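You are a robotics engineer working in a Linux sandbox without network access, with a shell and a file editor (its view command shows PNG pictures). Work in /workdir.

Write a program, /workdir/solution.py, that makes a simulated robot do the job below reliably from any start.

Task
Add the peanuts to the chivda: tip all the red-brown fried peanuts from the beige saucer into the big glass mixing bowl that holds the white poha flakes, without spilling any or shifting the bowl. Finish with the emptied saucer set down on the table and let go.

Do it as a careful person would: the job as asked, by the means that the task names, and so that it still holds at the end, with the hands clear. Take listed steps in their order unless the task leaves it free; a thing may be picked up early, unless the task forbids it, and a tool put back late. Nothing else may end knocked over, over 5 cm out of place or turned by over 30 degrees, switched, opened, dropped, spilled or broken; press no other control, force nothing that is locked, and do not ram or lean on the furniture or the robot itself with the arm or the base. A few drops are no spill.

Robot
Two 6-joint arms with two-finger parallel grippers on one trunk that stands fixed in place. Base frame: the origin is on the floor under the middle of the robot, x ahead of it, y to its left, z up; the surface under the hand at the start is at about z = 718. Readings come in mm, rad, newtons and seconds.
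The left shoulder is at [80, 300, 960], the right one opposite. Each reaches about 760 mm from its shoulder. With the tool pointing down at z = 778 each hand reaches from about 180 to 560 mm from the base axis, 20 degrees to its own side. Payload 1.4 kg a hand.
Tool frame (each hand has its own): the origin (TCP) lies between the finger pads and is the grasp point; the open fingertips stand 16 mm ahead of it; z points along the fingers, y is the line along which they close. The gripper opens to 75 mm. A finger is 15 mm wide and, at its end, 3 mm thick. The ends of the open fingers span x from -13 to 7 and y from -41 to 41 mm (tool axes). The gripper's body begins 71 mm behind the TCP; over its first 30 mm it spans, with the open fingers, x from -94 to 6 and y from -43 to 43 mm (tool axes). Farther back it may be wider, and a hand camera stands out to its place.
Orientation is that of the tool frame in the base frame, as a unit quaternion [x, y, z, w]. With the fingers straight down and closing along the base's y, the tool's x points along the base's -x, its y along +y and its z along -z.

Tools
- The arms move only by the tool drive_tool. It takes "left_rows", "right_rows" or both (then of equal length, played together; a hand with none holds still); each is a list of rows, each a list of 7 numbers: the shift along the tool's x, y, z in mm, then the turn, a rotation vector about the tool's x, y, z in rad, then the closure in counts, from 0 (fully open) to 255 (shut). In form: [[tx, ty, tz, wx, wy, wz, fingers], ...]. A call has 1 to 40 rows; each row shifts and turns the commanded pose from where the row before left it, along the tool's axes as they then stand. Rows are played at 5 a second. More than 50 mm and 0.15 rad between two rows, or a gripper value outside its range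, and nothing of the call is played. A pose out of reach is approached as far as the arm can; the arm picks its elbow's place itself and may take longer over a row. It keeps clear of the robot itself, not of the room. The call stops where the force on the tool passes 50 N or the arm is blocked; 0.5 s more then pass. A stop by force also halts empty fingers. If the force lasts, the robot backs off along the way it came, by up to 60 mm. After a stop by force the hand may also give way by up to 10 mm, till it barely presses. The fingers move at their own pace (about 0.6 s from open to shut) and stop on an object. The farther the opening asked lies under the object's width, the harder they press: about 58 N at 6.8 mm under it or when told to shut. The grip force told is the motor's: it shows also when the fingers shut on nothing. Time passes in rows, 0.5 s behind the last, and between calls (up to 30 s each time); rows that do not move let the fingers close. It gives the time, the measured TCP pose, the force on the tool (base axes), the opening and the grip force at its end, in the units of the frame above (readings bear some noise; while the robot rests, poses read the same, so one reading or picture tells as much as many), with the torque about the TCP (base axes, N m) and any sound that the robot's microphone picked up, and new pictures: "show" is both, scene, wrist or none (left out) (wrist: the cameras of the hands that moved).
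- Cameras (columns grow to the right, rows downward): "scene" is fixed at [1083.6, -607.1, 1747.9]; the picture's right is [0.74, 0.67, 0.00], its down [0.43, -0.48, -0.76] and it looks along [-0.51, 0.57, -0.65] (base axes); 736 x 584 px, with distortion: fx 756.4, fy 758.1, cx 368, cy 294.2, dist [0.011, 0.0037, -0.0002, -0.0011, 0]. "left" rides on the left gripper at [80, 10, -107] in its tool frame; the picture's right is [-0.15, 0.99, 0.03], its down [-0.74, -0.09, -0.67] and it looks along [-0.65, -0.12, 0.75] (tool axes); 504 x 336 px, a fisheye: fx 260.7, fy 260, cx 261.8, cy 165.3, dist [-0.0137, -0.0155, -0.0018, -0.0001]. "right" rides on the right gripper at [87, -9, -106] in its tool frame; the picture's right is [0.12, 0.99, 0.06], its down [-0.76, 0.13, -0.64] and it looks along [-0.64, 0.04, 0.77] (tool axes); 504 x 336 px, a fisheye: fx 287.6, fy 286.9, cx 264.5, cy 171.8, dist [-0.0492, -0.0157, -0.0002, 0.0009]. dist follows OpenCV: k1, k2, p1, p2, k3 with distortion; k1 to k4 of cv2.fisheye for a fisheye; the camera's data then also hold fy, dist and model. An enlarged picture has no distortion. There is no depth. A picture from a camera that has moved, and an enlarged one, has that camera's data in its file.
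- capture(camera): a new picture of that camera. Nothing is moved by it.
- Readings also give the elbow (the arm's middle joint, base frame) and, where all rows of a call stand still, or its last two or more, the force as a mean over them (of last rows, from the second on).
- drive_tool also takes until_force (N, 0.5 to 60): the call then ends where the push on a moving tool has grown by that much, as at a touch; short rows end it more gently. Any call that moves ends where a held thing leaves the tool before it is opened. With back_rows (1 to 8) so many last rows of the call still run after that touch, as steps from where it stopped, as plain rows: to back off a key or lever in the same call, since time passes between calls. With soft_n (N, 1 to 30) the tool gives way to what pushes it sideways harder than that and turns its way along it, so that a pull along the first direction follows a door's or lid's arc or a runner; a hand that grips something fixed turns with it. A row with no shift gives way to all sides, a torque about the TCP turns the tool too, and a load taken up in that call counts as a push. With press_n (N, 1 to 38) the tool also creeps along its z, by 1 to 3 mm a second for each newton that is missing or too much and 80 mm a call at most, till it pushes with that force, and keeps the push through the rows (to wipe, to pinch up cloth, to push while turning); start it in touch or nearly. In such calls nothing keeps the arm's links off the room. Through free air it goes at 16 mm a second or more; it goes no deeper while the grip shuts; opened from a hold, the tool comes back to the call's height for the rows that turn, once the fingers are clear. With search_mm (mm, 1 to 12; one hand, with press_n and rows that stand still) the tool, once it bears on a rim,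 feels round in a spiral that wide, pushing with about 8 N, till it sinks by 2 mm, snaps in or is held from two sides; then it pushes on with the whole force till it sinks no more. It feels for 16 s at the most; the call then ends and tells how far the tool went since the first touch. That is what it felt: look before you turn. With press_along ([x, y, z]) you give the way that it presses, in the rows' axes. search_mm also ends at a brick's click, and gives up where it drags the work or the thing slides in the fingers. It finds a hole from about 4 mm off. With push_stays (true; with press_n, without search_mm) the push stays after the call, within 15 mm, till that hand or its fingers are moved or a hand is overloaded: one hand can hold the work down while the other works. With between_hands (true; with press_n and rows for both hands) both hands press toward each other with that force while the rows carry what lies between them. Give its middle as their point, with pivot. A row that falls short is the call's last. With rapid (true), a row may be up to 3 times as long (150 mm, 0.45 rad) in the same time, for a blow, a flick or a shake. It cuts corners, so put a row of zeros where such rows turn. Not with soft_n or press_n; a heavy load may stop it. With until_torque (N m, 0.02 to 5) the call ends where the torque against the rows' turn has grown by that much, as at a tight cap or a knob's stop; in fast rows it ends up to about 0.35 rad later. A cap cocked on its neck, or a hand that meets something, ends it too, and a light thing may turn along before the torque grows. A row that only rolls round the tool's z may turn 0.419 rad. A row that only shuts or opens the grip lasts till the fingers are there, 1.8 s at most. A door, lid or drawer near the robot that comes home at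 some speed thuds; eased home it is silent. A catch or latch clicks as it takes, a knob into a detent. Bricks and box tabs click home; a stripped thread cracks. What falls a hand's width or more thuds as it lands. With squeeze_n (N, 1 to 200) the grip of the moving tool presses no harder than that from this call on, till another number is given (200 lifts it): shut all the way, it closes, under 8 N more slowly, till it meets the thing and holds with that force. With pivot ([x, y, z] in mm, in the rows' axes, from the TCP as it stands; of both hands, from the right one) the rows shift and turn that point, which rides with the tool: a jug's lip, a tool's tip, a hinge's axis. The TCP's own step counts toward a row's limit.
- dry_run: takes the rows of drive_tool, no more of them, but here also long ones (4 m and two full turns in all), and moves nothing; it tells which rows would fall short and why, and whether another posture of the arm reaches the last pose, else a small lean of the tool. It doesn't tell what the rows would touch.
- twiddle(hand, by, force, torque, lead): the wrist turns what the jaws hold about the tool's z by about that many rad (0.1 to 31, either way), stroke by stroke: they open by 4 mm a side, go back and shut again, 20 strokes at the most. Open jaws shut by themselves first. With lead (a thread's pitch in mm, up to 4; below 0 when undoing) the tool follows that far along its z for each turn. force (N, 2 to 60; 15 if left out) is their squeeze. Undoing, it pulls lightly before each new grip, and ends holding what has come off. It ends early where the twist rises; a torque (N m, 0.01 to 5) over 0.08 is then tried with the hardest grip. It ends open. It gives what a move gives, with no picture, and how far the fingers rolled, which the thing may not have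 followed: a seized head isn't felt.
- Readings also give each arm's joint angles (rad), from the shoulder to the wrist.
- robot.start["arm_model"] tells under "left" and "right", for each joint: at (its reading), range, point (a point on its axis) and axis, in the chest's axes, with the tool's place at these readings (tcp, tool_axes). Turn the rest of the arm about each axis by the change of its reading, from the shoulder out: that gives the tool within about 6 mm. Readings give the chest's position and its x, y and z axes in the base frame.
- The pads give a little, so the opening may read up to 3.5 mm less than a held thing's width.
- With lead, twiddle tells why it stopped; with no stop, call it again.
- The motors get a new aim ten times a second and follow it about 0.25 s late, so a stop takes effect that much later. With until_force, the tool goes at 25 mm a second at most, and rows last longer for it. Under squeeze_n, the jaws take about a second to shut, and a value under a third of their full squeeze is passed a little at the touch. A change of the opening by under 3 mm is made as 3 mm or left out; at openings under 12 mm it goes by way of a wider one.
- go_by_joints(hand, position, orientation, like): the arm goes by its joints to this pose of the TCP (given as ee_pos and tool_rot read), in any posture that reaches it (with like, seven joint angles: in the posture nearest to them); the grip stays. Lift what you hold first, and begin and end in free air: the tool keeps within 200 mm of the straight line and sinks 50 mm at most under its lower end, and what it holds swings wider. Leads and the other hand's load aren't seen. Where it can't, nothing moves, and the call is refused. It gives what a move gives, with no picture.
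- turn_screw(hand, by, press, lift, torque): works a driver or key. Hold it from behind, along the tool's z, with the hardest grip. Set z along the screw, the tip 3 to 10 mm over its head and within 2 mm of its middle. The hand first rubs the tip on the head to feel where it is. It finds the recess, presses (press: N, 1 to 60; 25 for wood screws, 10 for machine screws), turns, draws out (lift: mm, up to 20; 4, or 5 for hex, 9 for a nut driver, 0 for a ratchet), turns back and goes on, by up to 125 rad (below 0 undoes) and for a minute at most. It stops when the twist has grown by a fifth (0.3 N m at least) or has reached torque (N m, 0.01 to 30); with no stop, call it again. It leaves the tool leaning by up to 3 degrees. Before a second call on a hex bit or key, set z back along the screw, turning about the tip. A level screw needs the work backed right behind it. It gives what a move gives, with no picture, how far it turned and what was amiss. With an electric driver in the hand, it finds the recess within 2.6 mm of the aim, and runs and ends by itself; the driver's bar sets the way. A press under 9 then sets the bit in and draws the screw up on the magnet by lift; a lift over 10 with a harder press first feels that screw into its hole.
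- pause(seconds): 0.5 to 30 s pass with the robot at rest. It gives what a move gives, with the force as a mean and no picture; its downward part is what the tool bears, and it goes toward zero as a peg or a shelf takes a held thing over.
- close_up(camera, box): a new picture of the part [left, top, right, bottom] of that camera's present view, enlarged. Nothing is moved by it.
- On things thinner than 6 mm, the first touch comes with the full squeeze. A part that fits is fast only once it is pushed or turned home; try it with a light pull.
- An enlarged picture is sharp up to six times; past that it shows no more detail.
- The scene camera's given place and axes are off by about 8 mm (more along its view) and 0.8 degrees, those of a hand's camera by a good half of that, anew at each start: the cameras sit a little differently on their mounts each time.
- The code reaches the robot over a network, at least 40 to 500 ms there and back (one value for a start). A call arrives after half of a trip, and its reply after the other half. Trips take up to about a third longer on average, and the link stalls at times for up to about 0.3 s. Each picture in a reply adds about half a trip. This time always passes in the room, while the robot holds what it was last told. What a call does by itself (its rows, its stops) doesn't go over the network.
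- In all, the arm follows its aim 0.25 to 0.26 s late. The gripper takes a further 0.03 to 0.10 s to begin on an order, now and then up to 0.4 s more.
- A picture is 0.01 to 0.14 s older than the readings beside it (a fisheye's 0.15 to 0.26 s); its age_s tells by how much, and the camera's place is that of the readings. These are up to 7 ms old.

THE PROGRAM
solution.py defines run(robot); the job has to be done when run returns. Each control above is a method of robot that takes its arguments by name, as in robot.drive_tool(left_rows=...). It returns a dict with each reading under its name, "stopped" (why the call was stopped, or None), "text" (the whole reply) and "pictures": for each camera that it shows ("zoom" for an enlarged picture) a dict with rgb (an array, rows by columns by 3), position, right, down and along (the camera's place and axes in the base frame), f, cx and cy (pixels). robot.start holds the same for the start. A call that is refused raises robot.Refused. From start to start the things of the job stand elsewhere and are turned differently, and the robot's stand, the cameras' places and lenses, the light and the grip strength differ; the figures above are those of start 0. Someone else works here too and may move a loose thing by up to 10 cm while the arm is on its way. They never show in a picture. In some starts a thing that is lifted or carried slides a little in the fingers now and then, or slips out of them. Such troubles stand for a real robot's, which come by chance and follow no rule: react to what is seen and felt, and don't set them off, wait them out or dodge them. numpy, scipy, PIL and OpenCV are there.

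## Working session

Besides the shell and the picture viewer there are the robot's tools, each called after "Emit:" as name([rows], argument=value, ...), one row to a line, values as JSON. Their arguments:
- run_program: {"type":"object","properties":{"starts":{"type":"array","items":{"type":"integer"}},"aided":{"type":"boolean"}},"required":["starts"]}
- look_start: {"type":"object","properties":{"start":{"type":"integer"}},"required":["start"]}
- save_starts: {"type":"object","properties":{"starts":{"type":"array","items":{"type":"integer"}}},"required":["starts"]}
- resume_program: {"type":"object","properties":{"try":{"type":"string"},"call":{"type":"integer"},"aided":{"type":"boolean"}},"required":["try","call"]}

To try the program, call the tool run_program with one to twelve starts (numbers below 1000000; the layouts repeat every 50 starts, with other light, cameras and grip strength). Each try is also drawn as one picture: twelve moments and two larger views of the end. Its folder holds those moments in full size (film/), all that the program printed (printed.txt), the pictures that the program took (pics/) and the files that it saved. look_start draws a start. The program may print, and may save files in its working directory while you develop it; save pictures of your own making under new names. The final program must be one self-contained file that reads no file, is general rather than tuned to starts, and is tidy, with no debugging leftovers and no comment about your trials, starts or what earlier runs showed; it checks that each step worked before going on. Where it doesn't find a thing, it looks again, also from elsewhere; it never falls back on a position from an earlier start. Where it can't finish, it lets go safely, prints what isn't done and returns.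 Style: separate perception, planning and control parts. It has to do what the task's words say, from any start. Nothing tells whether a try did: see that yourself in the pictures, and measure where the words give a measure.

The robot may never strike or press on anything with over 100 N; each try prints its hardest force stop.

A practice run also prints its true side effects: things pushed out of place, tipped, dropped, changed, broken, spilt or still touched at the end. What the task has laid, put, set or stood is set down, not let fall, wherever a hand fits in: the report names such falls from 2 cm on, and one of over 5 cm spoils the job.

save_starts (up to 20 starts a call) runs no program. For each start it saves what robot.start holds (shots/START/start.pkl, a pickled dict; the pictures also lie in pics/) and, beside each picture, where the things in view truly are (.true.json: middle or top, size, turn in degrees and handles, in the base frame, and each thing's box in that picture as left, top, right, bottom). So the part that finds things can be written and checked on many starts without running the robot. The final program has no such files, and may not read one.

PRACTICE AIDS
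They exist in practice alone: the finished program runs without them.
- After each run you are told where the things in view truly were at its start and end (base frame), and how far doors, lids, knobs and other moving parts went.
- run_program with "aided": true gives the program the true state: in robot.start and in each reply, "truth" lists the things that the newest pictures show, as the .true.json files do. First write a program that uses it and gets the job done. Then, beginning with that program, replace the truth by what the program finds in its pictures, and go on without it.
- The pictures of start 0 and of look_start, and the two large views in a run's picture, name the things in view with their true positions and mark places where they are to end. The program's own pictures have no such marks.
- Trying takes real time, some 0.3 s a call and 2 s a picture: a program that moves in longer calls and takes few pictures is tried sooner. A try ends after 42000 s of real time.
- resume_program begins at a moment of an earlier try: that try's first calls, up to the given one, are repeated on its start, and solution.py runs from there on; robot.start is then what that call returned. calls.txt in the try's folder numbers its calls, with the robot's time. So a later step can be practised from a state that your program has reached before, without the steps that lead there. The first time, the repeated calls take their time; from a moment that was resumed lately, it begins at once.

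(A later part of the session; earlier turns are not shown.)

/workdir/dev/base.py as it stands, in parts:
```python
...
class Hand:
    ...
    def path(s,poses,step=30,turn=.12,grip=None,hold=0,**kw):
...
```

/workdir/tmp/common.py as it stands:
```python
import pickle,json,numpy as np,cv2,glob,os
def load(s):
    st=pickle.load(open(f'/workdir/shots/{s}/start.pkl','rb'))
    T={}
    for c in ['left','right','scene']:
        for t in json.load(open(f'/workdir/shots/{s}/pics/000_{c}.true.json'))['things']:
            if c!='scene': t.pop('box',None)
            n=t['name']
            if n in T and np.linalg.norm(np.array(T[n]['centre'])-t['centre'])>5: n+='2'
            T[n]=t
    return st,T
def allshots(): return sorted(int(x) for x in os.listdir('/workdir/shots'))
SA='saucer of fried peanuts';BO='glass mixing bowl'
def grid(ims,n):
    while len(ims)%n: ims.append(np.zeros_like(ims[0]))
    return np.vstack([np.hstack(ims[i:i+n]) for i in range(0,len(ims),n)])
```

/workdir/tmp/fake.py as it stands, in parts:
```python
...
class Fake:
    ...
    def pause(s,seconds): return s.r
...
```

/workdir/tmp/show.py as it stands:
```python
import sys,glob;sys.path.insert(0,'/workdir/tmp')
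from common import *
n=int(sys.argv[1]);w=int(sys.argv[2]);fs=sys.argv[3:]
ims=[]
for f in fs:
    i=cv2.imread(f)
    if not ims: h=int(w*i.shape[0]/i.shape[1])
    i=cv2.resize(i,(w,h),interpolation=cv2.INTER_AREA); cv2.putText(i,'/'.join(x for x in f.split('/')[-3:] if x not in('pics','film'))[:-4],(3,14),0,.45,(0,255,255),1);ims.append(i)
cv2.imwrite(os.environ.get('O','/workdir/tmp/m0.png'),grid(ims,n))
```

View /workdir/tmp/m0.png

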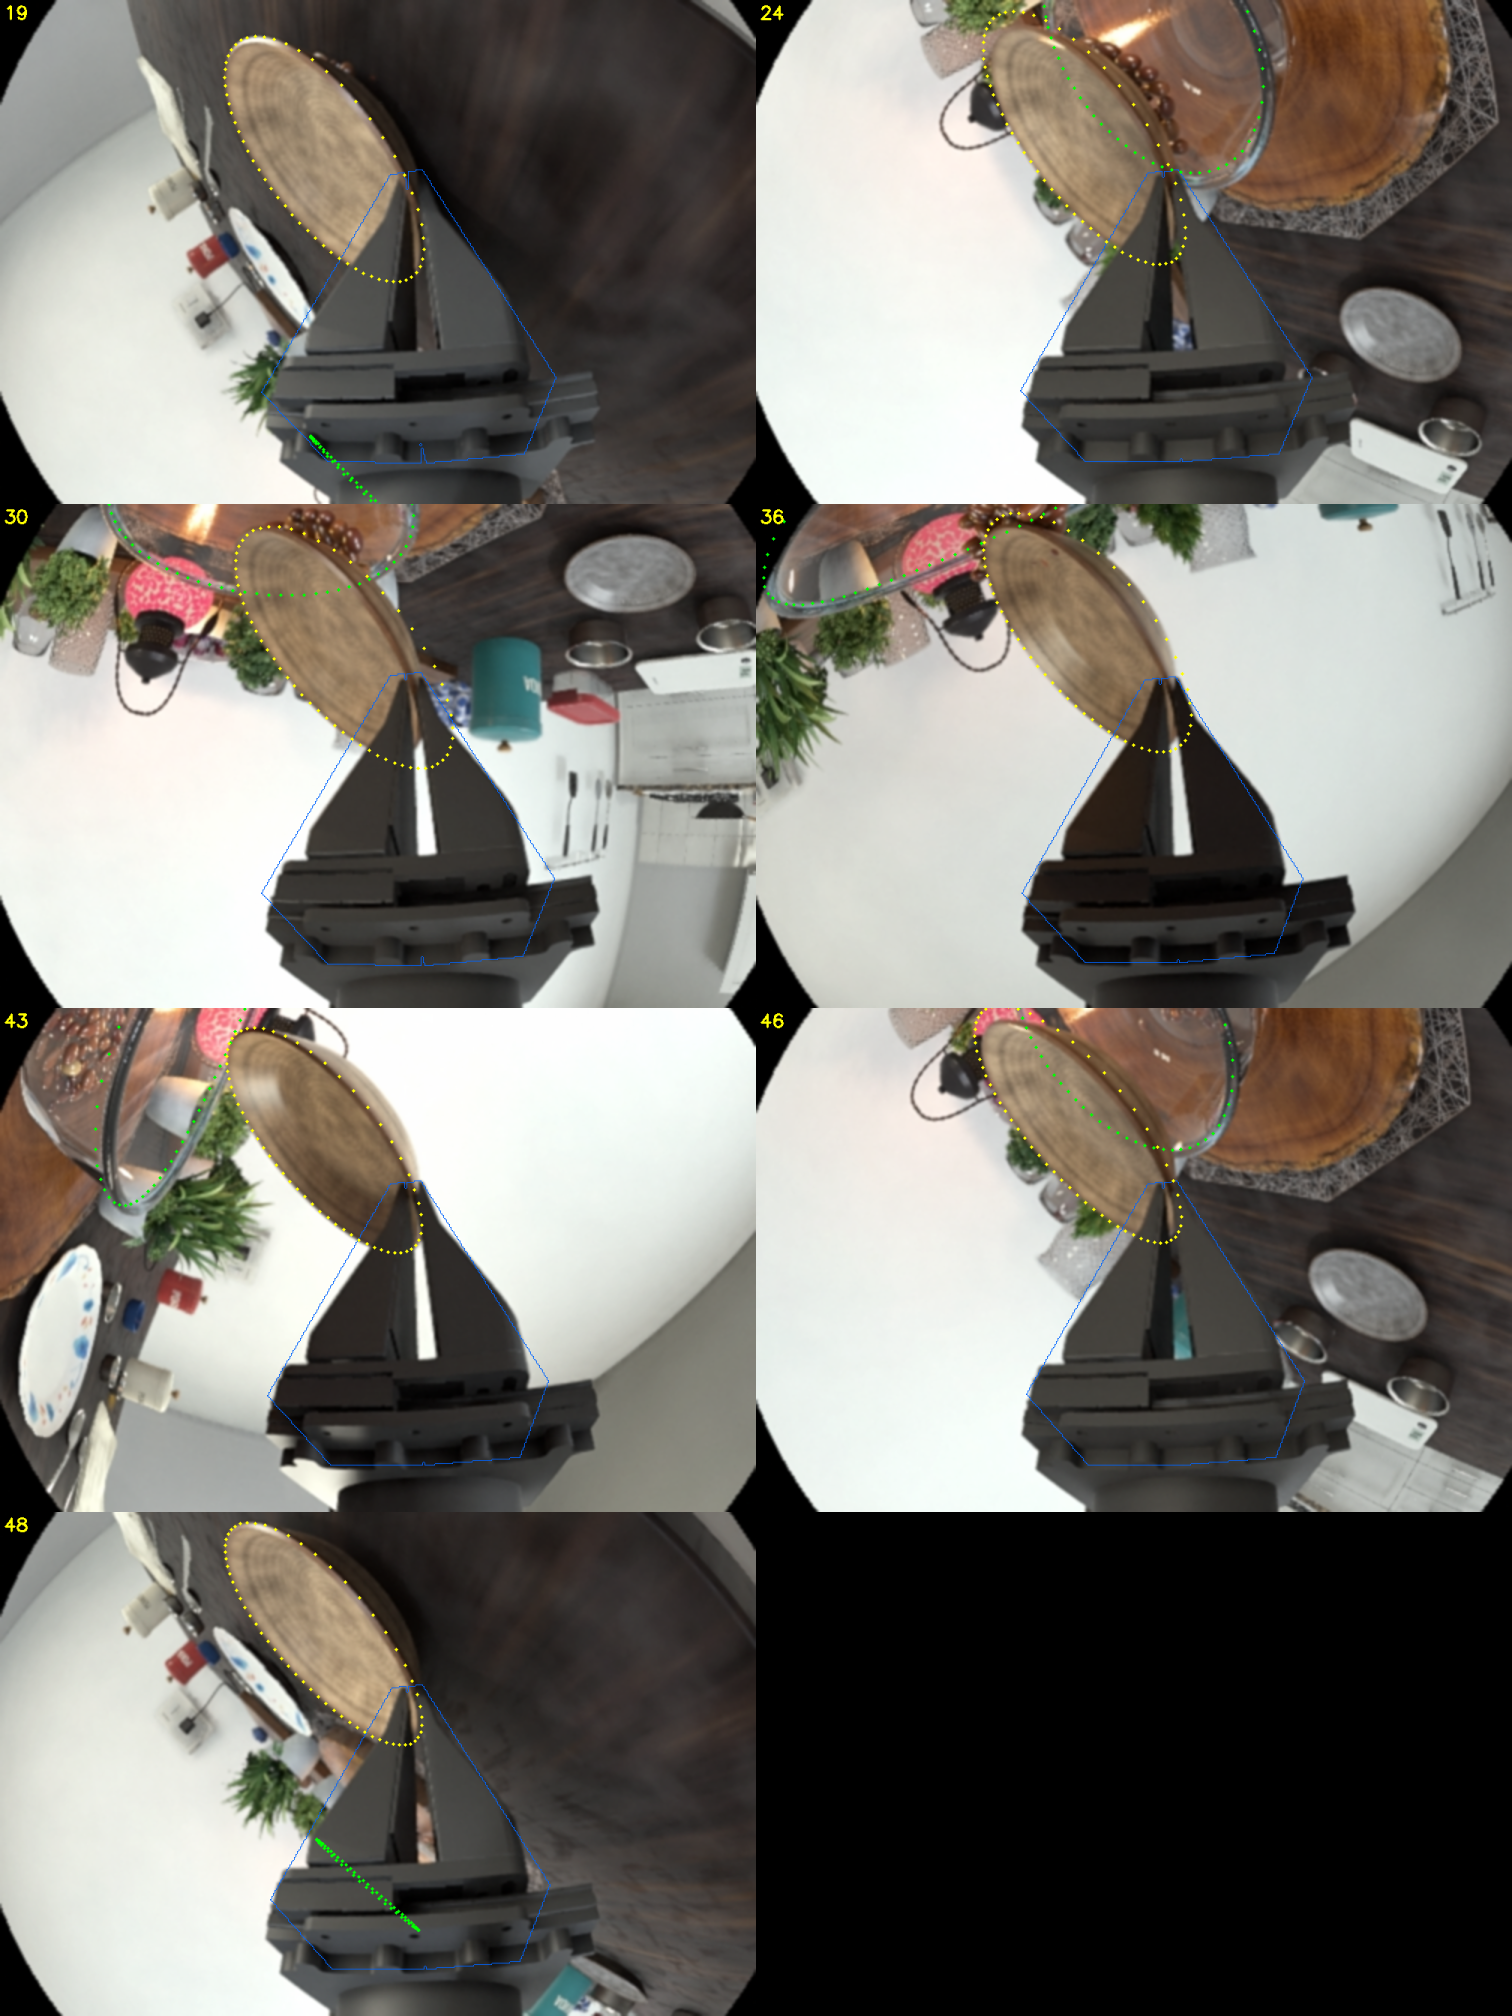

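```bash
cd /workdir && ls runs/011_start0/film; P=runs/011_start0/pics; python3 tmp/show.py 3 504 $(ls $P/*left.png | sed -n '3p;6p;8p') $(ls $P/*left.png | tail -1) $(ls $P/*scene.png | tail -1) $(ls runs/011_start0/film/* | tail -3 | head -1); for s in 23 39 34; do echo; grep -E "hold|grip 0|peanut|Setb" runs/011_start$s/printed.txt | cut -c1-150 | sed -n '1,4p;$p' ; grep -E "hold" runs/011_start$s/printed.txt | tail -1| cut -c1-150; grep -oE "op [0-9.]+" runs/011_start$s/printed.txt | cut -c4- | tr '\n' ' '; done
```

```text
00_0s.png
01_5s.png
02_13s.png
03_26s.png
04_38s.png
05_47s.png
06_57s.png
07_68s.png
08_82s.png
09_104s.png
10_117s.png
11_128s.png

[ 20  37.7] grip 0.0 5.0 57.3
[ 21  37.7] hold tcp in saucer [-0.8  2.4] rot [ 0.9  3.6 -4.3] 18 0.64/0.82 tilt 4.9 true 5 err [ 5.6 -4.  -7.8]
[ 24  43.6] hold tcp in saucer [-3.3  5.2] rot [ 1.4  3.3 -3.2] 18 0.67/0.84 tilt 0.7 true 1 err [ 6.  -4.7 -5.5]
[ 26  51.9] hold tcp in saucer [ 2.3 -1.2] rot [-2.2 12.9  1.6] 18 0.53/0.62 tilt 4.4 true 2 err [ 0.4 -4.7 -3.1]
Done: the peanuts are in the bowl and the empty saucer stands on the table.
[ 50 114.8] hold tcp in saucer [-0.1  3.6] rot [-0.4 14.6 -5.2] 1 0.77/1.00 tilt 1.9 true 2 err [ 4.6 -0.4 -2.3]
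74.9 74.9 74.9 74.9 74.9 21.8 21.8 21.8 21.8 13.9 5.0 5.0 5.0 5.0 5.0 5.0 5.0 5.0 5.0 5.0 5.0 5.0 4.3 4.3 4.3 17.2 17.2 74.6 74.6 
[ 26  50.0] grip 0.0 5.1 57.1
[ 27  50.0] hold tcp in saucer [ 3.9 -1.4] rot [-0.8  0.2  4.3] 1 0.57/1.00 tilt 3.2 true 3 err [ 9.  -1.9 -4.8]
[ 30  56.1] hold tcp in saucer [10. -1.] rot [-1.2  0.8  5.8] 1 0.52/0.93 tilt 1.7 true 2 err [ 4.6  0.1 -2.2]
[ 32  63.6] hold tcp in saucer [9.6 1.3] rot [-1.6 -0.9  8.3] 18 0.48/0.85 tilt 1.1 true 1 err [ 3.2 -2.4 -3. ]
Done: the peanuts are in the bowl and the empty saucer stands on the table.
[ 57 122.7] hold tcp in saucer [ 7.9 -0.4] rot [-0.8  2.3  5.7] 1 0.53/0.98 tilt 1.0 true 2 err [ 5.1 -2.5 -2. ]
75.0 75.0 75.0 75.0 75.0 21.4 21.4 21.4 21.4 21.4 21.4 21.4 14.5 5.1 5.1 4.6 4.6 4.6 4.6 4.6 4.6 4.5 4.5 4.2 4.2 4.2 4.2 4.2 17.2 17.2 74.8 74.8 
[ 28  50.9] grip 0.0 5.0 55.0
[ 29  50.9] hold tcp in saucer [ 2.6 -3. ] rot [-0.3  1.4  0.4] 1 0.68/0.99 tilt 0.6 true 1 err [-8.4 -2.2  1.1]
[ 32  56.4] hold tcp in saucer [-13.5  19.3] rot [ 4.4  4.1 -4.8] 18 0.51/0.70 tilt 7.2 true 1 err [-12.6 -20.5 -13. ]
[ 34  65.0] hold tcp in saucer [ 2.1 -2.3] rot [ 0.3  1.2 -0.3] 18 0.57/0.84 tilt 6.0 true 7 err [-2.4 -6.8  2.3]
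Done: the peanuts are in the bowl and the empty saucer stands on the table.
[ 59 120.1] hold tcp in saucer [ 3.8 -3.1] rot [ 0.7  1.7 -0. ] 18 0.45/0.68 tilt 0.7 true 0 err [-6.8 -2.2  2.4]
74.9 74.9 74.9 74.9 74.9 22.4 22.4 22.4 22.4 22.4 22.4 22.4 22.4 14.2 5.0 5.0 5.0 5.0 5.0 5.0 5.0 4.6 4.6 4.6 4.6 4.6 4.6 4.6 4.6 16.8 16.8 74.9 74.9 
```

View /workdir/tmp/m0.png

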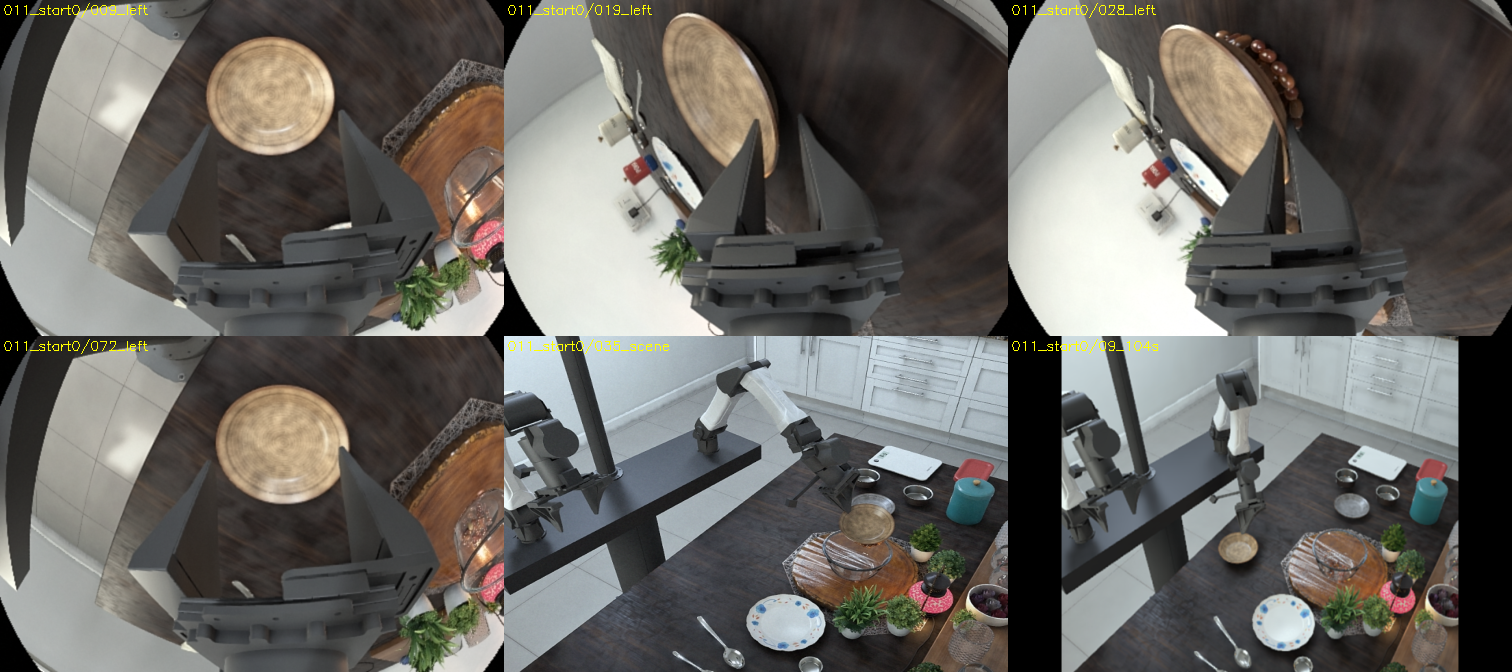

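```bash
cd /workdir && python3 - <<'E'
import pickle,numpy as np
L=pickle.load(open('runs/011_start0/log.pkl','rb'))
for i,(n,kw,r) in enumerate(L):
    t=[t for t in r.get('truth') or [] if 'peanut' in t['name']]
    if i>13 and (i<24 or i>44): print(i,n,r.get('t'),[(x['centre'],x['foot_top_z'],x.get('tilt')) for x in t], [l for l in r['text'].split('\n') if 'sound' in l.lower() or 'heard' in l.lower()])
print(t[0]); print(L[35][2]['text'][:1500])
print([ (i,l) for i,(n,kw,r) in enumerate(L) for l in r['text'].split('\n') if 'sound' in l.lower()])
E
P=runs/011_start23/pics; python3 tmp/show.py 3 504 $(ls $P/*left.png | sed -n '7,18p')
```

```text
14 drive_tool 28.4 [([370.0, 54.0, 731.0], [718.0, 745.0], 0)] []
15 capture None [([370.0, 54.0, 731.0], [718.0, 745.0], 0)] []
16 drive_tool 29.9 [([370.0, 54.0, 731.0], [718.0, 745.0], 0)] []
17 drive_tool 31.8 [([370.0, 53.0, 731.0], [718.0, 745.0], 0)] []
18 drive_tool 33.0 [([375.0, 53.0, 735.0], [714.0, 756.0], 6)] []
19 capture None [([375.0, 53.0, 735.0], [714.0, 756.0], 6)] []
20 drive_tool 36.1 [([373.0, 54.0, 736.0], [713.0, 759.0], 6)] []
21 drive_tool 38.4 [([367.0, 57.0, 750.0], [735.0, 766.0], 1)] []
22 capture None [([367.0, 57.0, 750.0], [735.0, 766.0], 1)] []
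23 drive_tool 45.5 [([664.0, 234.0, 871.0], [854.0, 887.0], 2)] []
45 drive_tool 96.7 [([650.0, 241.0, 865.0], [846.0, 885.0], 4)] []
46 capture None [([650.0, 241.0, 865.0], [846.0, 885.0], 4)] []
47 drive_tool 104.3 [([381.0, 55.0, 741.0], [727.0, 755.0], 0)] []
48 capture None [([381.0, 55.0, 741.0], [727.0, 755.0], 0)] []
49 drive_tool 106.8 [([379.0, 53.0, 736.0], [721.0, 751.0], 1)] []
50 drive_tool 109.7 [([377.0, 54.0, 735.0], [718.0, 752.0], 3)] []
51 drive_tool 110.9 [([378.0, 60.0, 735.0], [714.0, 755.0], 6)] []
52 drive_tool 113.6 [([377.0, 63.0, 735.0], [713.0, 756.0], 6)] []
53 drive_tool 115.9 [([379.0, 62.0, 735.0], [712.0, 758.0], 6)] []
54 drive_tool 117.3 [([379.0, 62.0, 735.0], [712.0, 757.0], 6)] []
55 drive_tool 122.6 [([378.0, 60.0, 735.0], [712.0, 757.0], 6)] []
56 capture None [([378.0, 60.0, 735.0], [712.0, 757.0], 6)] []
57 drive_tool 127.9 [([378.0, 60.0, 735.0], [712.0, 757.0], 6)] []
{'name': 'saucer of fried peanuts', 'centre': [378.0, 60.0, 735.0], 'size': [135.0, 135.0, 27.0], 'yaw': 56.0, 'tilt': 6, 'foot_top_z': [712.0, 757.0]}
t: 67.6
left_ee_pos: [632.8, 259.4, 923.2]
left_tool_rot: [-0.147, 0.787, 0.229, 0.554]
left_contact_force: [5.7, -0.8, -2.5]
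left_ft_torque: [0.0, 0.17, 0.03]
left_opening: 3.1
left_gripper_force: 58.1
left_joint angles: [0.276, 0.675, 0.0, 1.653, -0.339, 2.375, 0.105]
left_elbow: [238.0, 250.2, 1165.9]
right_ee_pos: [353.1, -298.5, 1104.3]
right_tool_rot: [0.002, 0.969, 0.003, 0.246]
right_contact_force: [1.4, -0.2, -1.3]
right_ft_torque: [0.02, -0.05, 0.01]
right_opening: 74.9
right_gripper_force: 0.0
right_joint angles: [0.003, -0.106, 0.0, 1.449, 1.302, 1.569, 0.007]
right_elbow: [51.8, -299.9, 1223.1]
left joints allow a turn about the tool's z of: [2.094, -1.92]
chest position: [0.0, 0.0, 960.0]
chest axes: [[1.0, 0.0, 0.0], [0.0, 1.0, 0.0], [0.0, 0.0, 1.0]]
[]
```

View /workdir/tmp/m0.png

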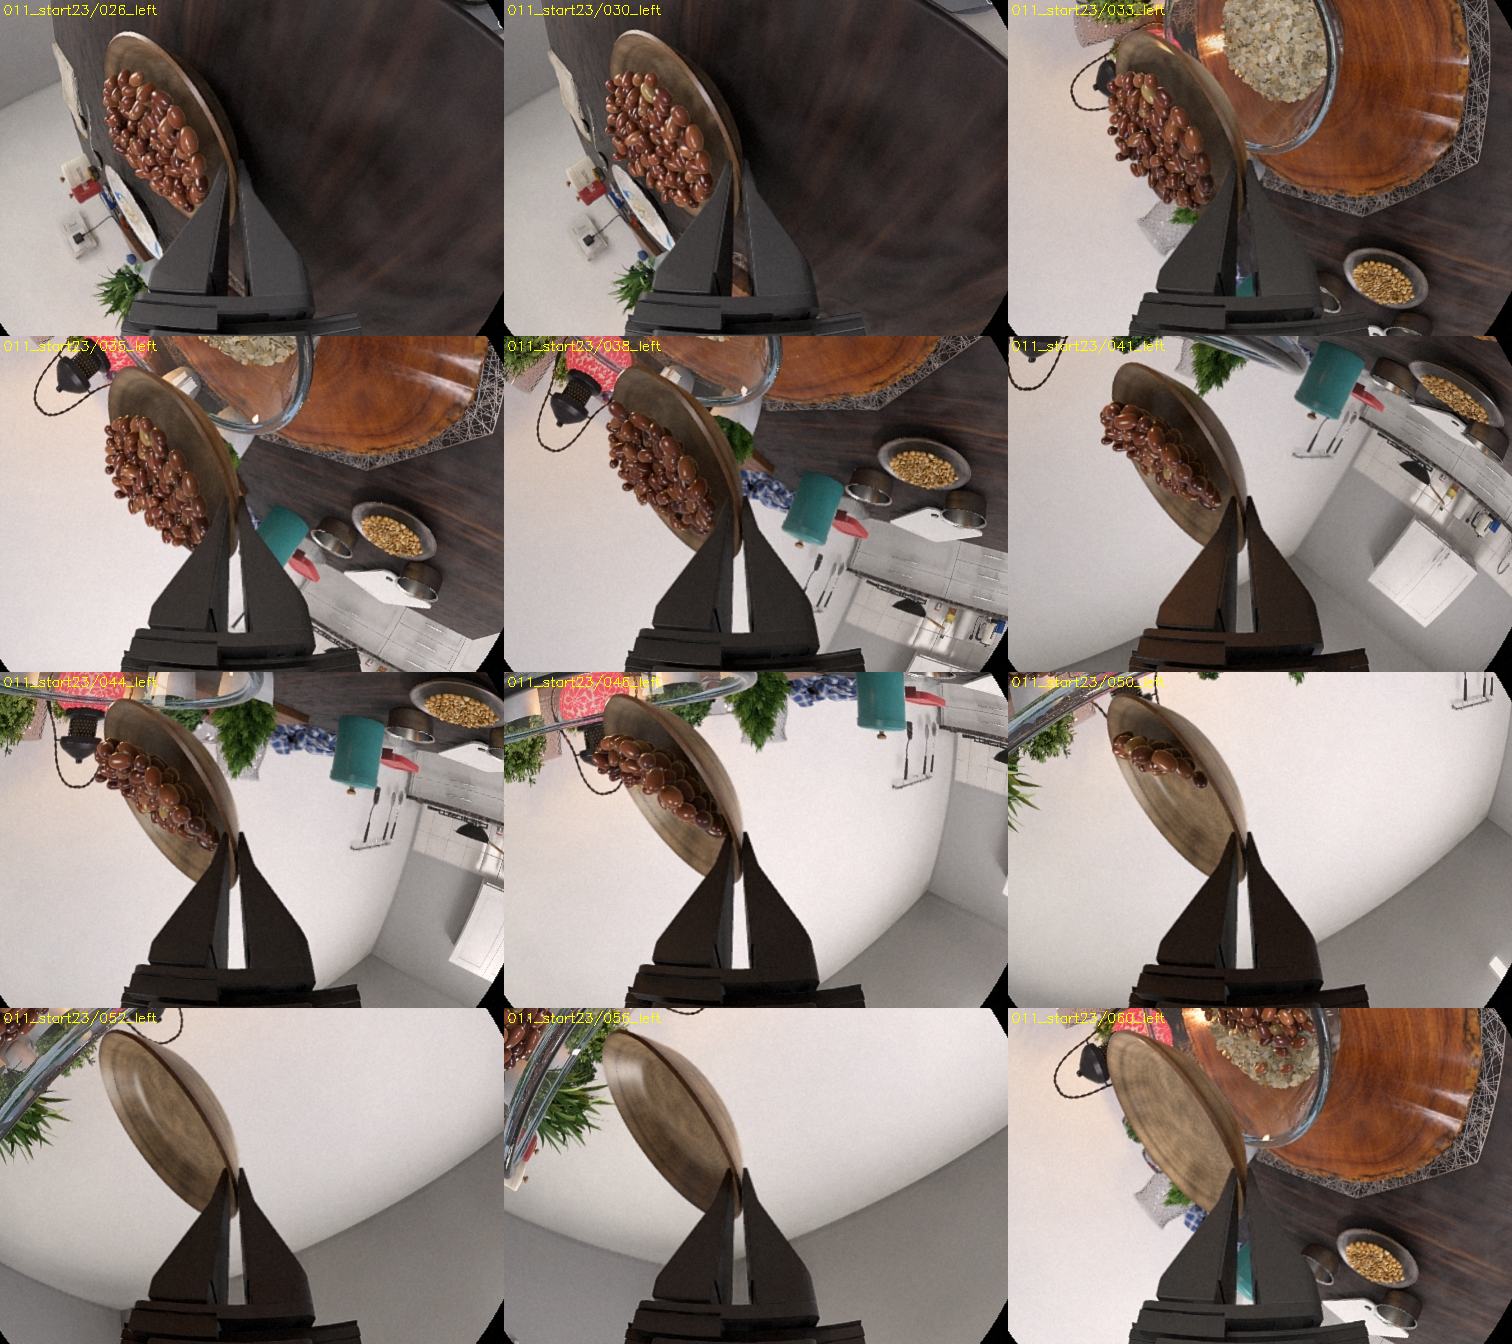

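```bash
cd /workdir && for s in 0 23 39 34; do echo; awk '/== approach/,/== line_up/' runs/011_start$s/printed.txt | grep -v "sees" | cut -c1-170; done; python3 - <<'E'
import sys;sys.path.insert(0,'/workdir/tmp')
from common import *
ims=[]
for s in range(50):
    st,T=load(s);b=T[SA].get('box')
    im=np.array(st['pictures']['scene']['rgb'])[...,::-1]
    cx,cy=int((b[0]+b[2])/2),int((b[1]+b[3])/2);r=int(max(b[2]-b[0],b[3]-b[1])*.6)
    c=cv2.resize(cv2.getRectSubPix(np.ascontiguousarray(im),(2*r,2*r),(cx,cy)),(120,120));cv2.putText(c,f'{s} {T[SA]["foot_top_z"][0]:.0f}',(2,12),0,.45,(0,255,255),1);ims.append(c)
cv2.imwrite('/workdir/tmp/m0.png',grid(ims,10))
E
```

```text
[  7  13.3] == approach left -1 zero [-0.2 -0.6 -0.2  0.6 -1.5 -1.4] cam [ 1.   0.6 -0.9] F [2.  8.3 4.8 0.8 3.4 2.6]
[  8  15.2] grip 22.0 22.4 0.2
[  9  20.0] move l err [-0.4  0.7 -0.5] dq [-0.1 -0.3  0.1  0.2 -0.6  0.2] q [ -8.   7. 144.   1.  35. -42.] W 2.30 f [3.1, -0.8, -0.1] op 22.4
[ 10  21.9] move l err [-1.5  0.7 -2.9] dq [ 0.1  0.6 -0.1  0.2 -0.  -0.1] q [ -7.  17. 147. -11.  36. -42.] W 2.30 f [-0.9, 0.1, 2.6] op 22.4
[ 12  26.0] move l err [ 1.5 -0.4  0. ] dq [-0.1  0.1  0.  -0.6 -0.1 -0. ] q [-10.  33. 145. -28.  35. -45.] W 2.30 f [-0.4, 0.9, 2.2] op 22.4
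[ 14  28.4] move l err [0.5 0.2 0.6] dq [ 0.1 -0.1  0.1 -0.1  0.  -0.1] q [-12.  36. 144. -30.  34. -47.] W 2.30 f [-2.0, 1.2, 1.9] op 22.4
[ 16  29.9] grip 14.0 14.3 0.1
[ 17  31.8] move l err [ 3.7 -0.8  3. ] dq [ 0.2 -0.3 -0.4  0.1  0.4  0.1] q [-13.  39. 142. -32.  33. -48.] W 2.30 f [-2.3, 1.7, 5.0] op 14.3
[ 18  33.0] grip 0.0 3.8 57.5
[ 19  33.0] hold tcp in saucer [3.5 1.4] rot [ 1.2  3.  -6. ] 1 0.68/1.00 tilt 6.2 true 6 err [ 2.9  0.8 -6.4]
[ 20  36.1] move l err [-2.   0.4 -0.1] dq [-0.1 -0.4  0.1  0.9 -0.3  0.1] q [-14.  37. 142. -31.  33. -48.] W 2.30 f [1.4, -0.7, -4.9] op 3.8
[ 21  38.4] move l err [-0.8  0.9  0.3] dq [ 0.1 -0.3  0.   0.5  0.1  0.5] q [-15.  30. 144. -28.  29. -44.] W 2.50 f [1.9, 1.2, -3.7] op 3.8
[ 22  38.4] hold tcp in saucer [3.2 1.3] rot [ 0.3  2.5 -6.6] 1 0.68/1.00 tilt 1.0 true 1 err [ 4.   0.2 -5.4]
[ 22  38.4] == line_up left -1 zero [-0.3 -0.1  0.3 -0.4 -1.5 -1.8] cam [-0.2  0.8 -2.7] F [ 2.3  5.1  4.9 -0.2  3.4  0.9]

[  9  18.1] == approach left -1 zero [-0.2  0.  -0.2  0.9 -1.8  1.5] cam [-0.5 -0.1 -0.5] F [2.2 3.6 3.1 0.2 0.9 2.2]
[ 10  19.9] grip 22.0 21.8 0.0
[ 11  24.8] move l err [ 0.2  2.  -0.2] dq [ 0.2 -0.1 -0.2  0.7 -0.3  0.3] q [-26.  -6. 127.  24.  31. -55.] W 2.30 f [2.0, -1.7, 1.4] op 21.8
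[ 12  26.7] move l err [-0.  -0.2  1.2] dq [ 0.  -0.1 -0.2  0.3  0.2  0. ] q [-27.  -2. 134.  14.  31. -55.] W 2.30 f [-0.3, 0.2, 2.4] op 21.8
[ 14  30.8] move l err [-0.  -0.9  0.9] dq [ 0.1  0.1 -0.1 -0.1  0.6  0.1] q [-28.   9. 138.  -2.  30. -57.] W 2.30 f [0.7, 1.0, 1.8] op 21.8
[ 16  33.2] move l err [-0.8  0.1  0.5] dq [ 0.  -0.2  0.3 -0.4  0.3 -0.1] q [-30.  12. 137.  -6.  29. -58.] W 2.30 f [-2.6, 3.2, 1.1] op 21.8
[ 18  34.6] grip 14.0 13.9 0.0
[ 19  36.5] move l err [ 3.3 -1.4  3.9] dq [-0.  -0.4 -0.2 -0.3 -0.3 -0.1] q [-31.  15. 136.  -8.  28. -59.] W 2.30 f [-2.2, 3.4, 2.4] op 13.9
[ 20  37.7] grip 0.0 5.0 57.3
[ 21  37.7] hold tcp in saucer [-0.8  2.4] rot [ 0.9  3.6 -4.3] 18 0.64/0.82 tilt 4.9 true 5 err [ 5.6 -4.  -7.8]
[ 22  41.3] move l err [ 1.  -0.7 -1.4] dq [-0.2  0.4 -0.4  0.3 -0.5 -0. ] q [-31.  15. 135.  -8.  28. -59.] W 2.30 f [1.7, 0.2, -4.8] op 5.0
[ 23  43.6] move l err [-1.5  1.4 -3.8] dq [ 0.   0.4  0.3 -0.  -0.1  0.2] q [-32.   9. 136.  -3.  24. -56.] W 2.57 f [2.1, -0.3, -3.5] op 5.0
[ 24  43.6] hold tcp in saucer [-3.3  5.2] rot [ 1.4  3.3 -3.2] 18 0.67/0.84 tilt 0.7 true 1 err [ 6.  -4.7 -5.5]
[ 24  43.6] == line_up left -1 zero [-0.2  0.3  0.3  0.3 -1.7  1.1] cam [ 0.1  0.8 -0.6] F [1.8 4.4 4.1 2.3 3.5 2. ]

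[  9  19.8] == approach left 1 zero [-0.2 -1.  -0.8 -0.8 -0.9  2. ] cam [ 0.3 -0.3 -0.8] F [ 2.5  6.4 -0.5  4.3  1.7  2. ]
[ 10  22.2] grip 22.0 21.4 0.0
[ 11  27.5] move l err [ 0.1 -0.4  3.5] dq [ 0.  -0.5 -0.   0.   0.1  0.1] q [-61.  10. 116.  17. -20.  64.] W 2.30 f [3.3, -5.4, -0.3] op 21.4
[ 12  29.8] move l err [ 0.6 -1.2  0.7] dq [-0.1  0.1 -0.2 -0.1 -0.1 -0. ] q [-62.  15. 121.   8. -20.  63.] W 2.30 f [-0.1, 0.5, 1.8] op 21.4
[ 14  34.5] move l err [ 0.3  2.4 -0.3] dq [ 0.1 -0.1  0.1  0.3 -0.1  0.1] q [-60.  25. 122.  -2. -19.  66.] W 2.30 f [-1.1, 0.3, 1.7] op 21.4
[ 16  36.8] move l err [-2.   2.4 -3.3] dq [-0.1  0.1  0.6 -0.2  0.  -0. ] q [-60.  26. 122.  -3. -19.  65.] W 2.30 f [-1.7, 2.4, 0.9] op 21.4
[ 18  39.3] move l err [-0.  -1.3  0.9] dq [-0.1 -0.  -0.2  0.1  0.1  0. ] q [-60.  26. 121.  -3. -19.  65.] W 2.30 f [-2.7, 2.5, 0.2] op 21.4
[ 20  42.2] move l err [-1.3  2.  -1.3] dq [-0.1 -0.   0.4 -0.  -0.2 -0.1] q [-59.  29. 119.  -5. -19.  66.] W 2.30 f [-3.1, 3.1, 0.6] op 21.4
[ 22  44.5] move l err [-0.1  0.   0.1] dq [ 0.  -0.1  0.   0.   0.1  0. ] q [-59.  29. 119.  -5. -18.  66.] W 2.30 f [-1.4, 2.7, 1.4] op 21.4
[ 24  46.4] grip 14.0 14.5 0.0
[ 25  48.5] move l err [-0.5  0.3  0.6] dq [-0.  -0.2  0.2 -0.   0.   0.1] q [-58.  32. 117.  -6. -18.  66.] W 2.30 f [-2.8, 2.8, 2.1] op 14.5
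[ 26  50.0] grip 0.0 5.1 57.1
[ 27  50.0] hold tcp in saucer [ 3.9 -1.4] rot [-0.8  0.2  4.3] 1 0.57/1.00 tilt 3.2 true 3 err [ 9.  -1.9 -4.8]
[ 28  53.8] move l err [ 0.5  0.1 -1.4] dq [ 0.1  0.3 -0.4  0.5  0.2 -0. ] q [-58.  32. 116.  -5. -18.  66.] W 2.30 f [0.7, -1.6, -3.0] op 5.1
[ 29  56.1] move l err [-1.1  0.6 -2.3] dq [-0.   0.2  0.1  0.2  0.1  0.3] q [-58.  29. 115.   0. -17.  62.] W 2.54 f [-0.2, -0.2, -4.5] op 5.1
[ 30  56.1] hold tcp in saucer [10. -1.] rot [-1.2  0.8  5.8] 1 0.52/0.93 tilt 1.7 true 2 err [ 4.6  0.1 -2.2]
[ 30  56.1] == line_up left 1 zero [-0.4 -0.2  0.3 -2.6 -1.2  1.9] cam [-2.1 -0.2 -1.9] F [2.1 5.2 1.  4.1 2.6 2.3]

[  9  21.7] == approach right -1 zero [ 0.2 -0.1  0.1  2.1  0.9 -2.4] cam [ 0.   0.7 -0.4] F [ 2.2  0.5 -5.   4.2  3.5  2.3]
[ 10  23.8] grip 22.0 22.4 0.0
[ 11  28.9] move r err [ 1.8 -1.3  3.3] dq [ 0.2  0.4 -1.1  0.8  0.1  0.5] q [-66. -22. 132.  34.  27. -53.] W 2.30 f [0.7, -2.5, 2.6] op 22.4
[ 12  31.1] move r err [-2.5  0.4  2.4] dq [-0.4 -1.   0.5 -0.4 -0.  -0.6] q [-66. -21. 142.  23.  27. -54.] W 2.30 f [0.1, 1.0, 0.9] op 22.4
[ 14  35.5] move r err [ 0.8  1.5 -0.6] dq [ 0.4 -0.1  0.3  0.   0.3  0. ] q [-69. -11. 148.   5.  25. -57.] W 2.30 f [0.0, 0.2, 2.4] op 22.4
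[ 16  37.4] move r err [-0.1  4.  -4. ] dq [ 0.2  0.1  0.5  0.4 -0.   0.2] q [-69. -10. 148.   5.  25. -56.] W 2.30 f [0.0, 0.3, 1.7] op 22.4
[ 18  39.6] move r err [-2.4  2.  -3.3] dq [-0.2  0.3  0.4 -0.2  0.1 -0.2] q [-70. -10. 148.   3.  25. -56.] W 2.30 f [1.2, 0.6, 0.3] op 22.4
[ 20  42.1] move r err [-0.8  2.3 -2.2] dq [0.  0.  0.4 0.1 0.  0. ] q [-71.  -6. 148.  -1.  24. -58.] W 2.30 f [0.0, 2.8, 1.0] op 22.4
[ 22  44.1] move r err [-0.6  2.3 -1.5] dq [-0.1 -0.3  0.4  0.1 -0.2 -0.1] q [-71.  -6. 148.  -2.  24. -58.] W 2.30 f [-0.9, 2.2, 0.4] op 22.4
[ 24  46.0] move r err [ 0.9 -1.5  1.8] dq [ 0.2  0.  -0.4  0.1  0.2  0.1] q [-71.  -5. 148.  -2.  25. -57.] W 2.30 f [-1.6, 2.6, 0.0] op 22.4
[ 26  47.6] grip 14.0 14.2 0.0
[ 27  49.5] move r err [ 0.4 -1.6  1.4] dq [-0.1 -0.1 -0.2 -0.1 -0.3 -0.3] q [-72.  -2. 147.  -6.  24. -59.] W 2.30 f [0.2, 2.2, 1.5] op 14.2
[ 28  50.9] grip 0.0 5.0 55.0
[ 29  50.9] hold tcp in saucer [ 2.6 -3. ] rot [-0.3  1.4  0.4] 1 0.68/0.99 tilt 0.6 true 1 err [-8.4 -2.2  1.1]
[ 30  54.2] move r err [ 0.3  1.1 -0.5] dq [-0.  -0.1 -0.   0.5 -0.3 -0.1] q [-72.  -3. 147.  -4.  23. -59.] W 2.30 f [1.1, -1.4, -3.7] op 5.0
[ 31  56.4] move r err [ 0.7  2.  -1.3] dq [ 0.2 -0.1  0.2  0.2  0.1  0.2] q [-72.  -7. 147.  -0.  22. -59.] W 2.50 f [0.1, -0.3, -4.4] op 5.0
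[ 32  56.4] hold tcp in saucer [-13.5  19.3] rot [ 4.4  4.1 -4.8] 18 0.51/0.70 tilt 7.2 true 1 err [-12.6 -20.5 -13. ]
[ 32  56.4] == line_up right -1 zero [ 0.   0.6  0.6  0.8  0.9 -3.4] cam [-1.5 -0.7 -1.9] F [ 1.2  3.3 -1.9  4.2  2.9  2.5]
```

View /workdir/tmp/m0.png

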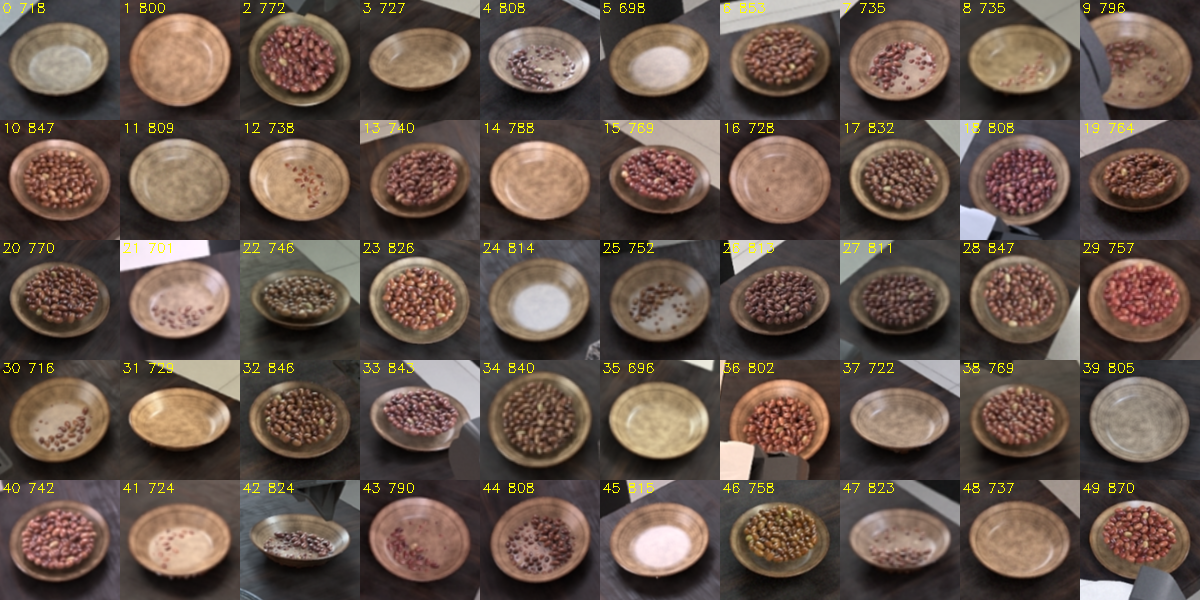

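```bash
cd /workdir && cat > solution.py <<'E'
def run(robot):
    robot.pause(seconds=0.5)
E
```

```text
(no output)
```

Emit:
resume_program(try="011_start0", call=23)

```text
start 0: the program ran to its end; ended at 47 s after 1 calls; force stops 0; side effects: spilled 18 ml or g; spilled 18 ml, and the words allow no drop; peanut plate is still touched; something was spilt; picture: runs/012_start0/film.png
truly, at the start (base frame, mm): saucer of fried peanuts middle [370.0, 54.0, 731.0], turned 52.0 degrees; glass mixing bowl middle [672.0, 216.0, 781.0], turned 95.0 degrees; teaspoon middle [600.0, -271.0, 724.0], turned 2.0 degrees; spoon middle [587.0, -186.0, 726.0], turned -14.0 degrees; saucer of chana dal middle [549.0, 499.0, 728.0], turned -84.0 degrees; napkin middle [667.0, -407.0, 720.0], its own corners [[560.0, -324.0, 718.0], [561.0, -330.0, 720.0], [567.0, -327.0, 721.0], [570.0, -324.0, 722.0]], 26% lying open; round wooden board middle [677.0, 216.0, 730.0], turned -83.0 degrees; steel snack bowl middle [449.0, 614.0, 738.0], turned -131.0 degrees; openwork place mat middle [697.0, 221.0, 719.0], turned -83.0 degrees; flowered plate middle [664.0, -47.0, 729.0], turned -55.0 degrees; artificial fir tree middle [773.0, 380.0, 796.0], turned -83.0 degrees; salt cup middle [781.0, -255.0, 729.0], turned -53.0 degrees; steel snack bowl middle [625.0, 630.0, 738.0], turned -50.0 degrees; turmeric cup middle [806.0, -333.0, 729.0], turned -102.0 degrees
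truly, at the end (base frame, mm): saucer of fried peanuts middle [664.0, 234.0, 871.0], turned 104.0 degrees; glass mixing bowl middle [672.0, 216.0, 781.0], turned 95.0 degrees; round wooden board middle [677.0, 216.0, 730.0], turned -83.0 degrees; openwork place mat middle [697.0, 221.0, 719.0], turned -83.0 degrees; artificial fir tree middle [773.0, 380.0, 796.0], turned -83.0 degrees; artificial boxwood plant middle [858.0, 330.0, 787.0], turned -83.0 degrees; saucer of chana dal middle [549.0, 499.0, 728.0], turned -84.0 degrees; mosaic lantern middle [880.0, 214.0, 809.0], turned -83.0 degrees; artificial spider plant middle [805.0, 31.0, 810.0], turned -83.0 degrees; artificial parsley plant middle [868.0, 106.0, 784.0], turned -83.0 degrees; flowered plate middle [664.0, -47.0, 729.0], turned -55.0 degrees; plastic rosebud middle [960.0, 286.0, 763.0], turned 167.0 degrees; tiny artificial herb plant middle [972.0, 190.0, 778.0], turned -83.0 degrees; plastic rosebud middle [973.0, 320.0, 763.0], turned 57.0 degrees; plastic rosebud middle [984.0, 258.0, 764.0], turned -143.0 degrees; steel snack bowl middle [625.0, 630.0, 738.0], turned -50.0 degrees
```

Emit:
resume_program(try="011_start0", call=18)

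```text
start 0: the program ran to its end; ended at 34 s after 1 calls; force stops 0; side effects: peanut plate is still touched; picture: runs/013_start0/film.png
truly, at the start (base frame, mm): saucer of fried peanuts middle [370.0, 54.0, 731.0], turned 52.0 degrees; glass mixing bowl middle [672.0, 216.0, 781.0], turned 95.0 degrees; teaspoon middle [600.0, -271.0, 724.0], turned 2.0 degrees; spoon middle [587.0, -186.0, 726.0], turned -14.0 degrees; saucer of chana dal middle [549.0, 499.0, 728.0], turned -84.0 degrees; napkin middle [667.0, -407.0, 720.0], its own corners [[560.0, -324.0, 718.0], [561.0, -330.0, 720.0], [567.0, -327.0, 721.0], [570.0, -324.0, 722.0]], 26% lying open; round wooden board middle [677.0, 216.0, 730.0], turned -83.0 degrees; steel snack bowl middle [449.0, 614.0, 738.0], turned -131.0 degrees; openwork place mat middle [697.0, 221.0, 719.0], turned -83.0 degrees; flowered plate middle [664.0, -47.0, 729.0], turned -55.0 degrees; artificial fir tree middle [773.0, 380.0, 796.0], turned -83.0 degrees; salt cup middle [781.0, -255.0, 729.0], turned -53.0 degrees; steel snack bowl middle [625.0, 630.0, 738.0], turned -50.0 degrees; turmeric cup middle [806.0, -333.0, 729.0], turned -102.0 degrees
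truly, at the end (base frame, mm): saucer of fried peanuts middle [375.0, 53.0, 735.0], turned 54.0 degrees; glass mixing bowl middle [672.0, 216.0, 781.0], turned 95.0 degrees; round wooden board middle [677.0, 216.0, 730.0], turned -83.0 degrees; flowered plate middle [664.0, -47.0, 729.0], turned -55.0 degrees; openwork place mat middle [697.0, 221.0, 719.0], turned -83.0 degrees; spoon middle [587.0, -186.0, 726.0], turned -14.0 degrees; saucer of chana dal middle [549.0, 499.0, 728.0], turned -84.0 degrees; artificial spider plant middle [805.0, 31.0, 810.0], turned -83.0 degrees
```

Emit:
resume_program(try="011_start0", call=17)

```text
start 0: the program ran to its end; ended at 33 s after 1 calls; force stops 0; side effects: peanut plate is still touched; picture: runs/014_start0/film.png
truly, at the start (base frame, mm): saucer of fried peanuts middle [370.0, 54.0, 731.0], turned 52.0 degrees; glass mixing bowl middle [672.0, 216.0, 781.0], turned 95.0 degrees; teaspoon middle [600.0, -271.0, 724.0], turned 2.0 degrees; spoon middle [587.0, -186.0, 726.0], turned -14.0 degrees; saucer of chana dal middle [549.0, 499.0, 728.0], turned -84.0 degrees; napkin middle [667.0, -407.0, 720.0], its own corners [[560.0, -324.0, 718.0], [561.0, -330.0, 720.0], [567.0, -327.0, 721.0], [570.0, -324.0, 722.0]], 26% lying open; round wooden board middle [677.0, 216.0, 730.0], turned -83.0 degrees; steel snack bowl middle [449.0, 614.0, 738.0], turned -131.0 degrees; openwork place mat middle [697.0, 221.0, 719.0], turned -83.0 degrees; flowered plate middle [664.0, -47.0, 729.0], turned -55.0 degrees; artificial fir tree middle [773.0, 380.0, 796.0], turned -83.0 degrees; salt cup middle [781.0, -255.0, 729.0], turned -53.0 degrees; steel snack bowl middle [625.0, 630.0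, 738.0], turned -50.0 degrees; turmeric cup middle [806.0, -333.0, 729.0], turned -102.0 degrees
truly, at the end (base frame, mm): saucer of fried peanuts middle [370.0, 53.0, 731.0], turned 50.0 degrees; glass mixing bowl middle [672.0, 216.0, 781.0], turned 95.0 degrees; round wooden board middle [677.0, 216.0, 730.0], turned -83.0 degrees; flowered plate middle [664.0, -47.0, 729.0], turned -55.0 degrees; openwork place mat middle [697.0, 221.0, 719.0], turned -83.0 degrees; spoon middle [587.0, -186.0, 726.0], turned -14.0 degrees; saucer of chana dal middle [549.0, 499.0, 728.0], turned -84.0 degrees; artificial spider plant middle [805.0, 31.0, 810.0], turned -83.0 degrees
```

Emit:
resume_program(try="011_start0", call=20)

```text
start 0: the program ran to its end; ended at 37 s after 1 calls; force stops 0; side effects: peanut plate is still touched; picture: runs/015_start0/film.png
truly, at the start (base frame, mm): saucer of fried peanuts middle [370.0, 54.0, 731.0], turned 52.0 degrees; glass mixing bowl middle [672.0, 216.0, 781.0], turned 95.0 degrees; teaspoon middle [600.0, -271.0, 724.0], turned 2.0 degrees; spoon middle [587.0, -186.0, 726.0], turned -14.0 degrees; saucer of chana dal middle [549.0, 499.0, 728.0], turned -84.0 degrees; napkin middle [667.0, -407.0, 720.0], its own corners [[560.0, -324.0, 718.0], [561.0, -330.0, 720.0], [567.0, -327.0, 721.0], [570.0, -324.0, 722.0]], 26% lying open; round wooden board middle [677.0, 216.0, 730.0], turned -83.0 degrees; steel snack bowl middle [449.0, 614.0, 738.0], turned -131.0 degrees; openwork place mat middle [697.0, 221.0, 719.0], turned -83.0 degrees; flowered plate middle [664.0, -47.0, 729.0], turned -55.0 degrees; artificial fir tree middle [773.0, 380.0, 796.0], turned -83.0 degrees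; salt cup middle [781.0, -255.0, 729.0], turned -53.0 degrees; steel snack bowl middle [625.0, 630.0, 738.0], turned -50.0 degrees; turmeric cup middle [806.0, -333.0, 729.0], turned -102.0 degrees
truly, at the end (base frame, mm): saucer of fried peanuts middle [373.0, 54.0, 736.0], turned 55.0 degrees; glass mixing bowl middle [672.0, 216.0, 781.0], turned 95.0 degrees; round wooden board middle [677.0, 216.0, 730.0], turned -83.0 degrees; flowered plate middle [664.0, -47.0, 729.0], turned -55.0 degrees; openwork place mat middle [697.0, 221.0, 719.0], turned -83.0 degrees; spoon middle [587.0, -186.0, 726.0], turned -14.0 degrees; saucer of chana dal middle [549.0, 499.0, 728.0], turned -84.0 degrees; artificial spider plant middle [805.0, 31.0, 810.0], turned -83.0 degrees
```

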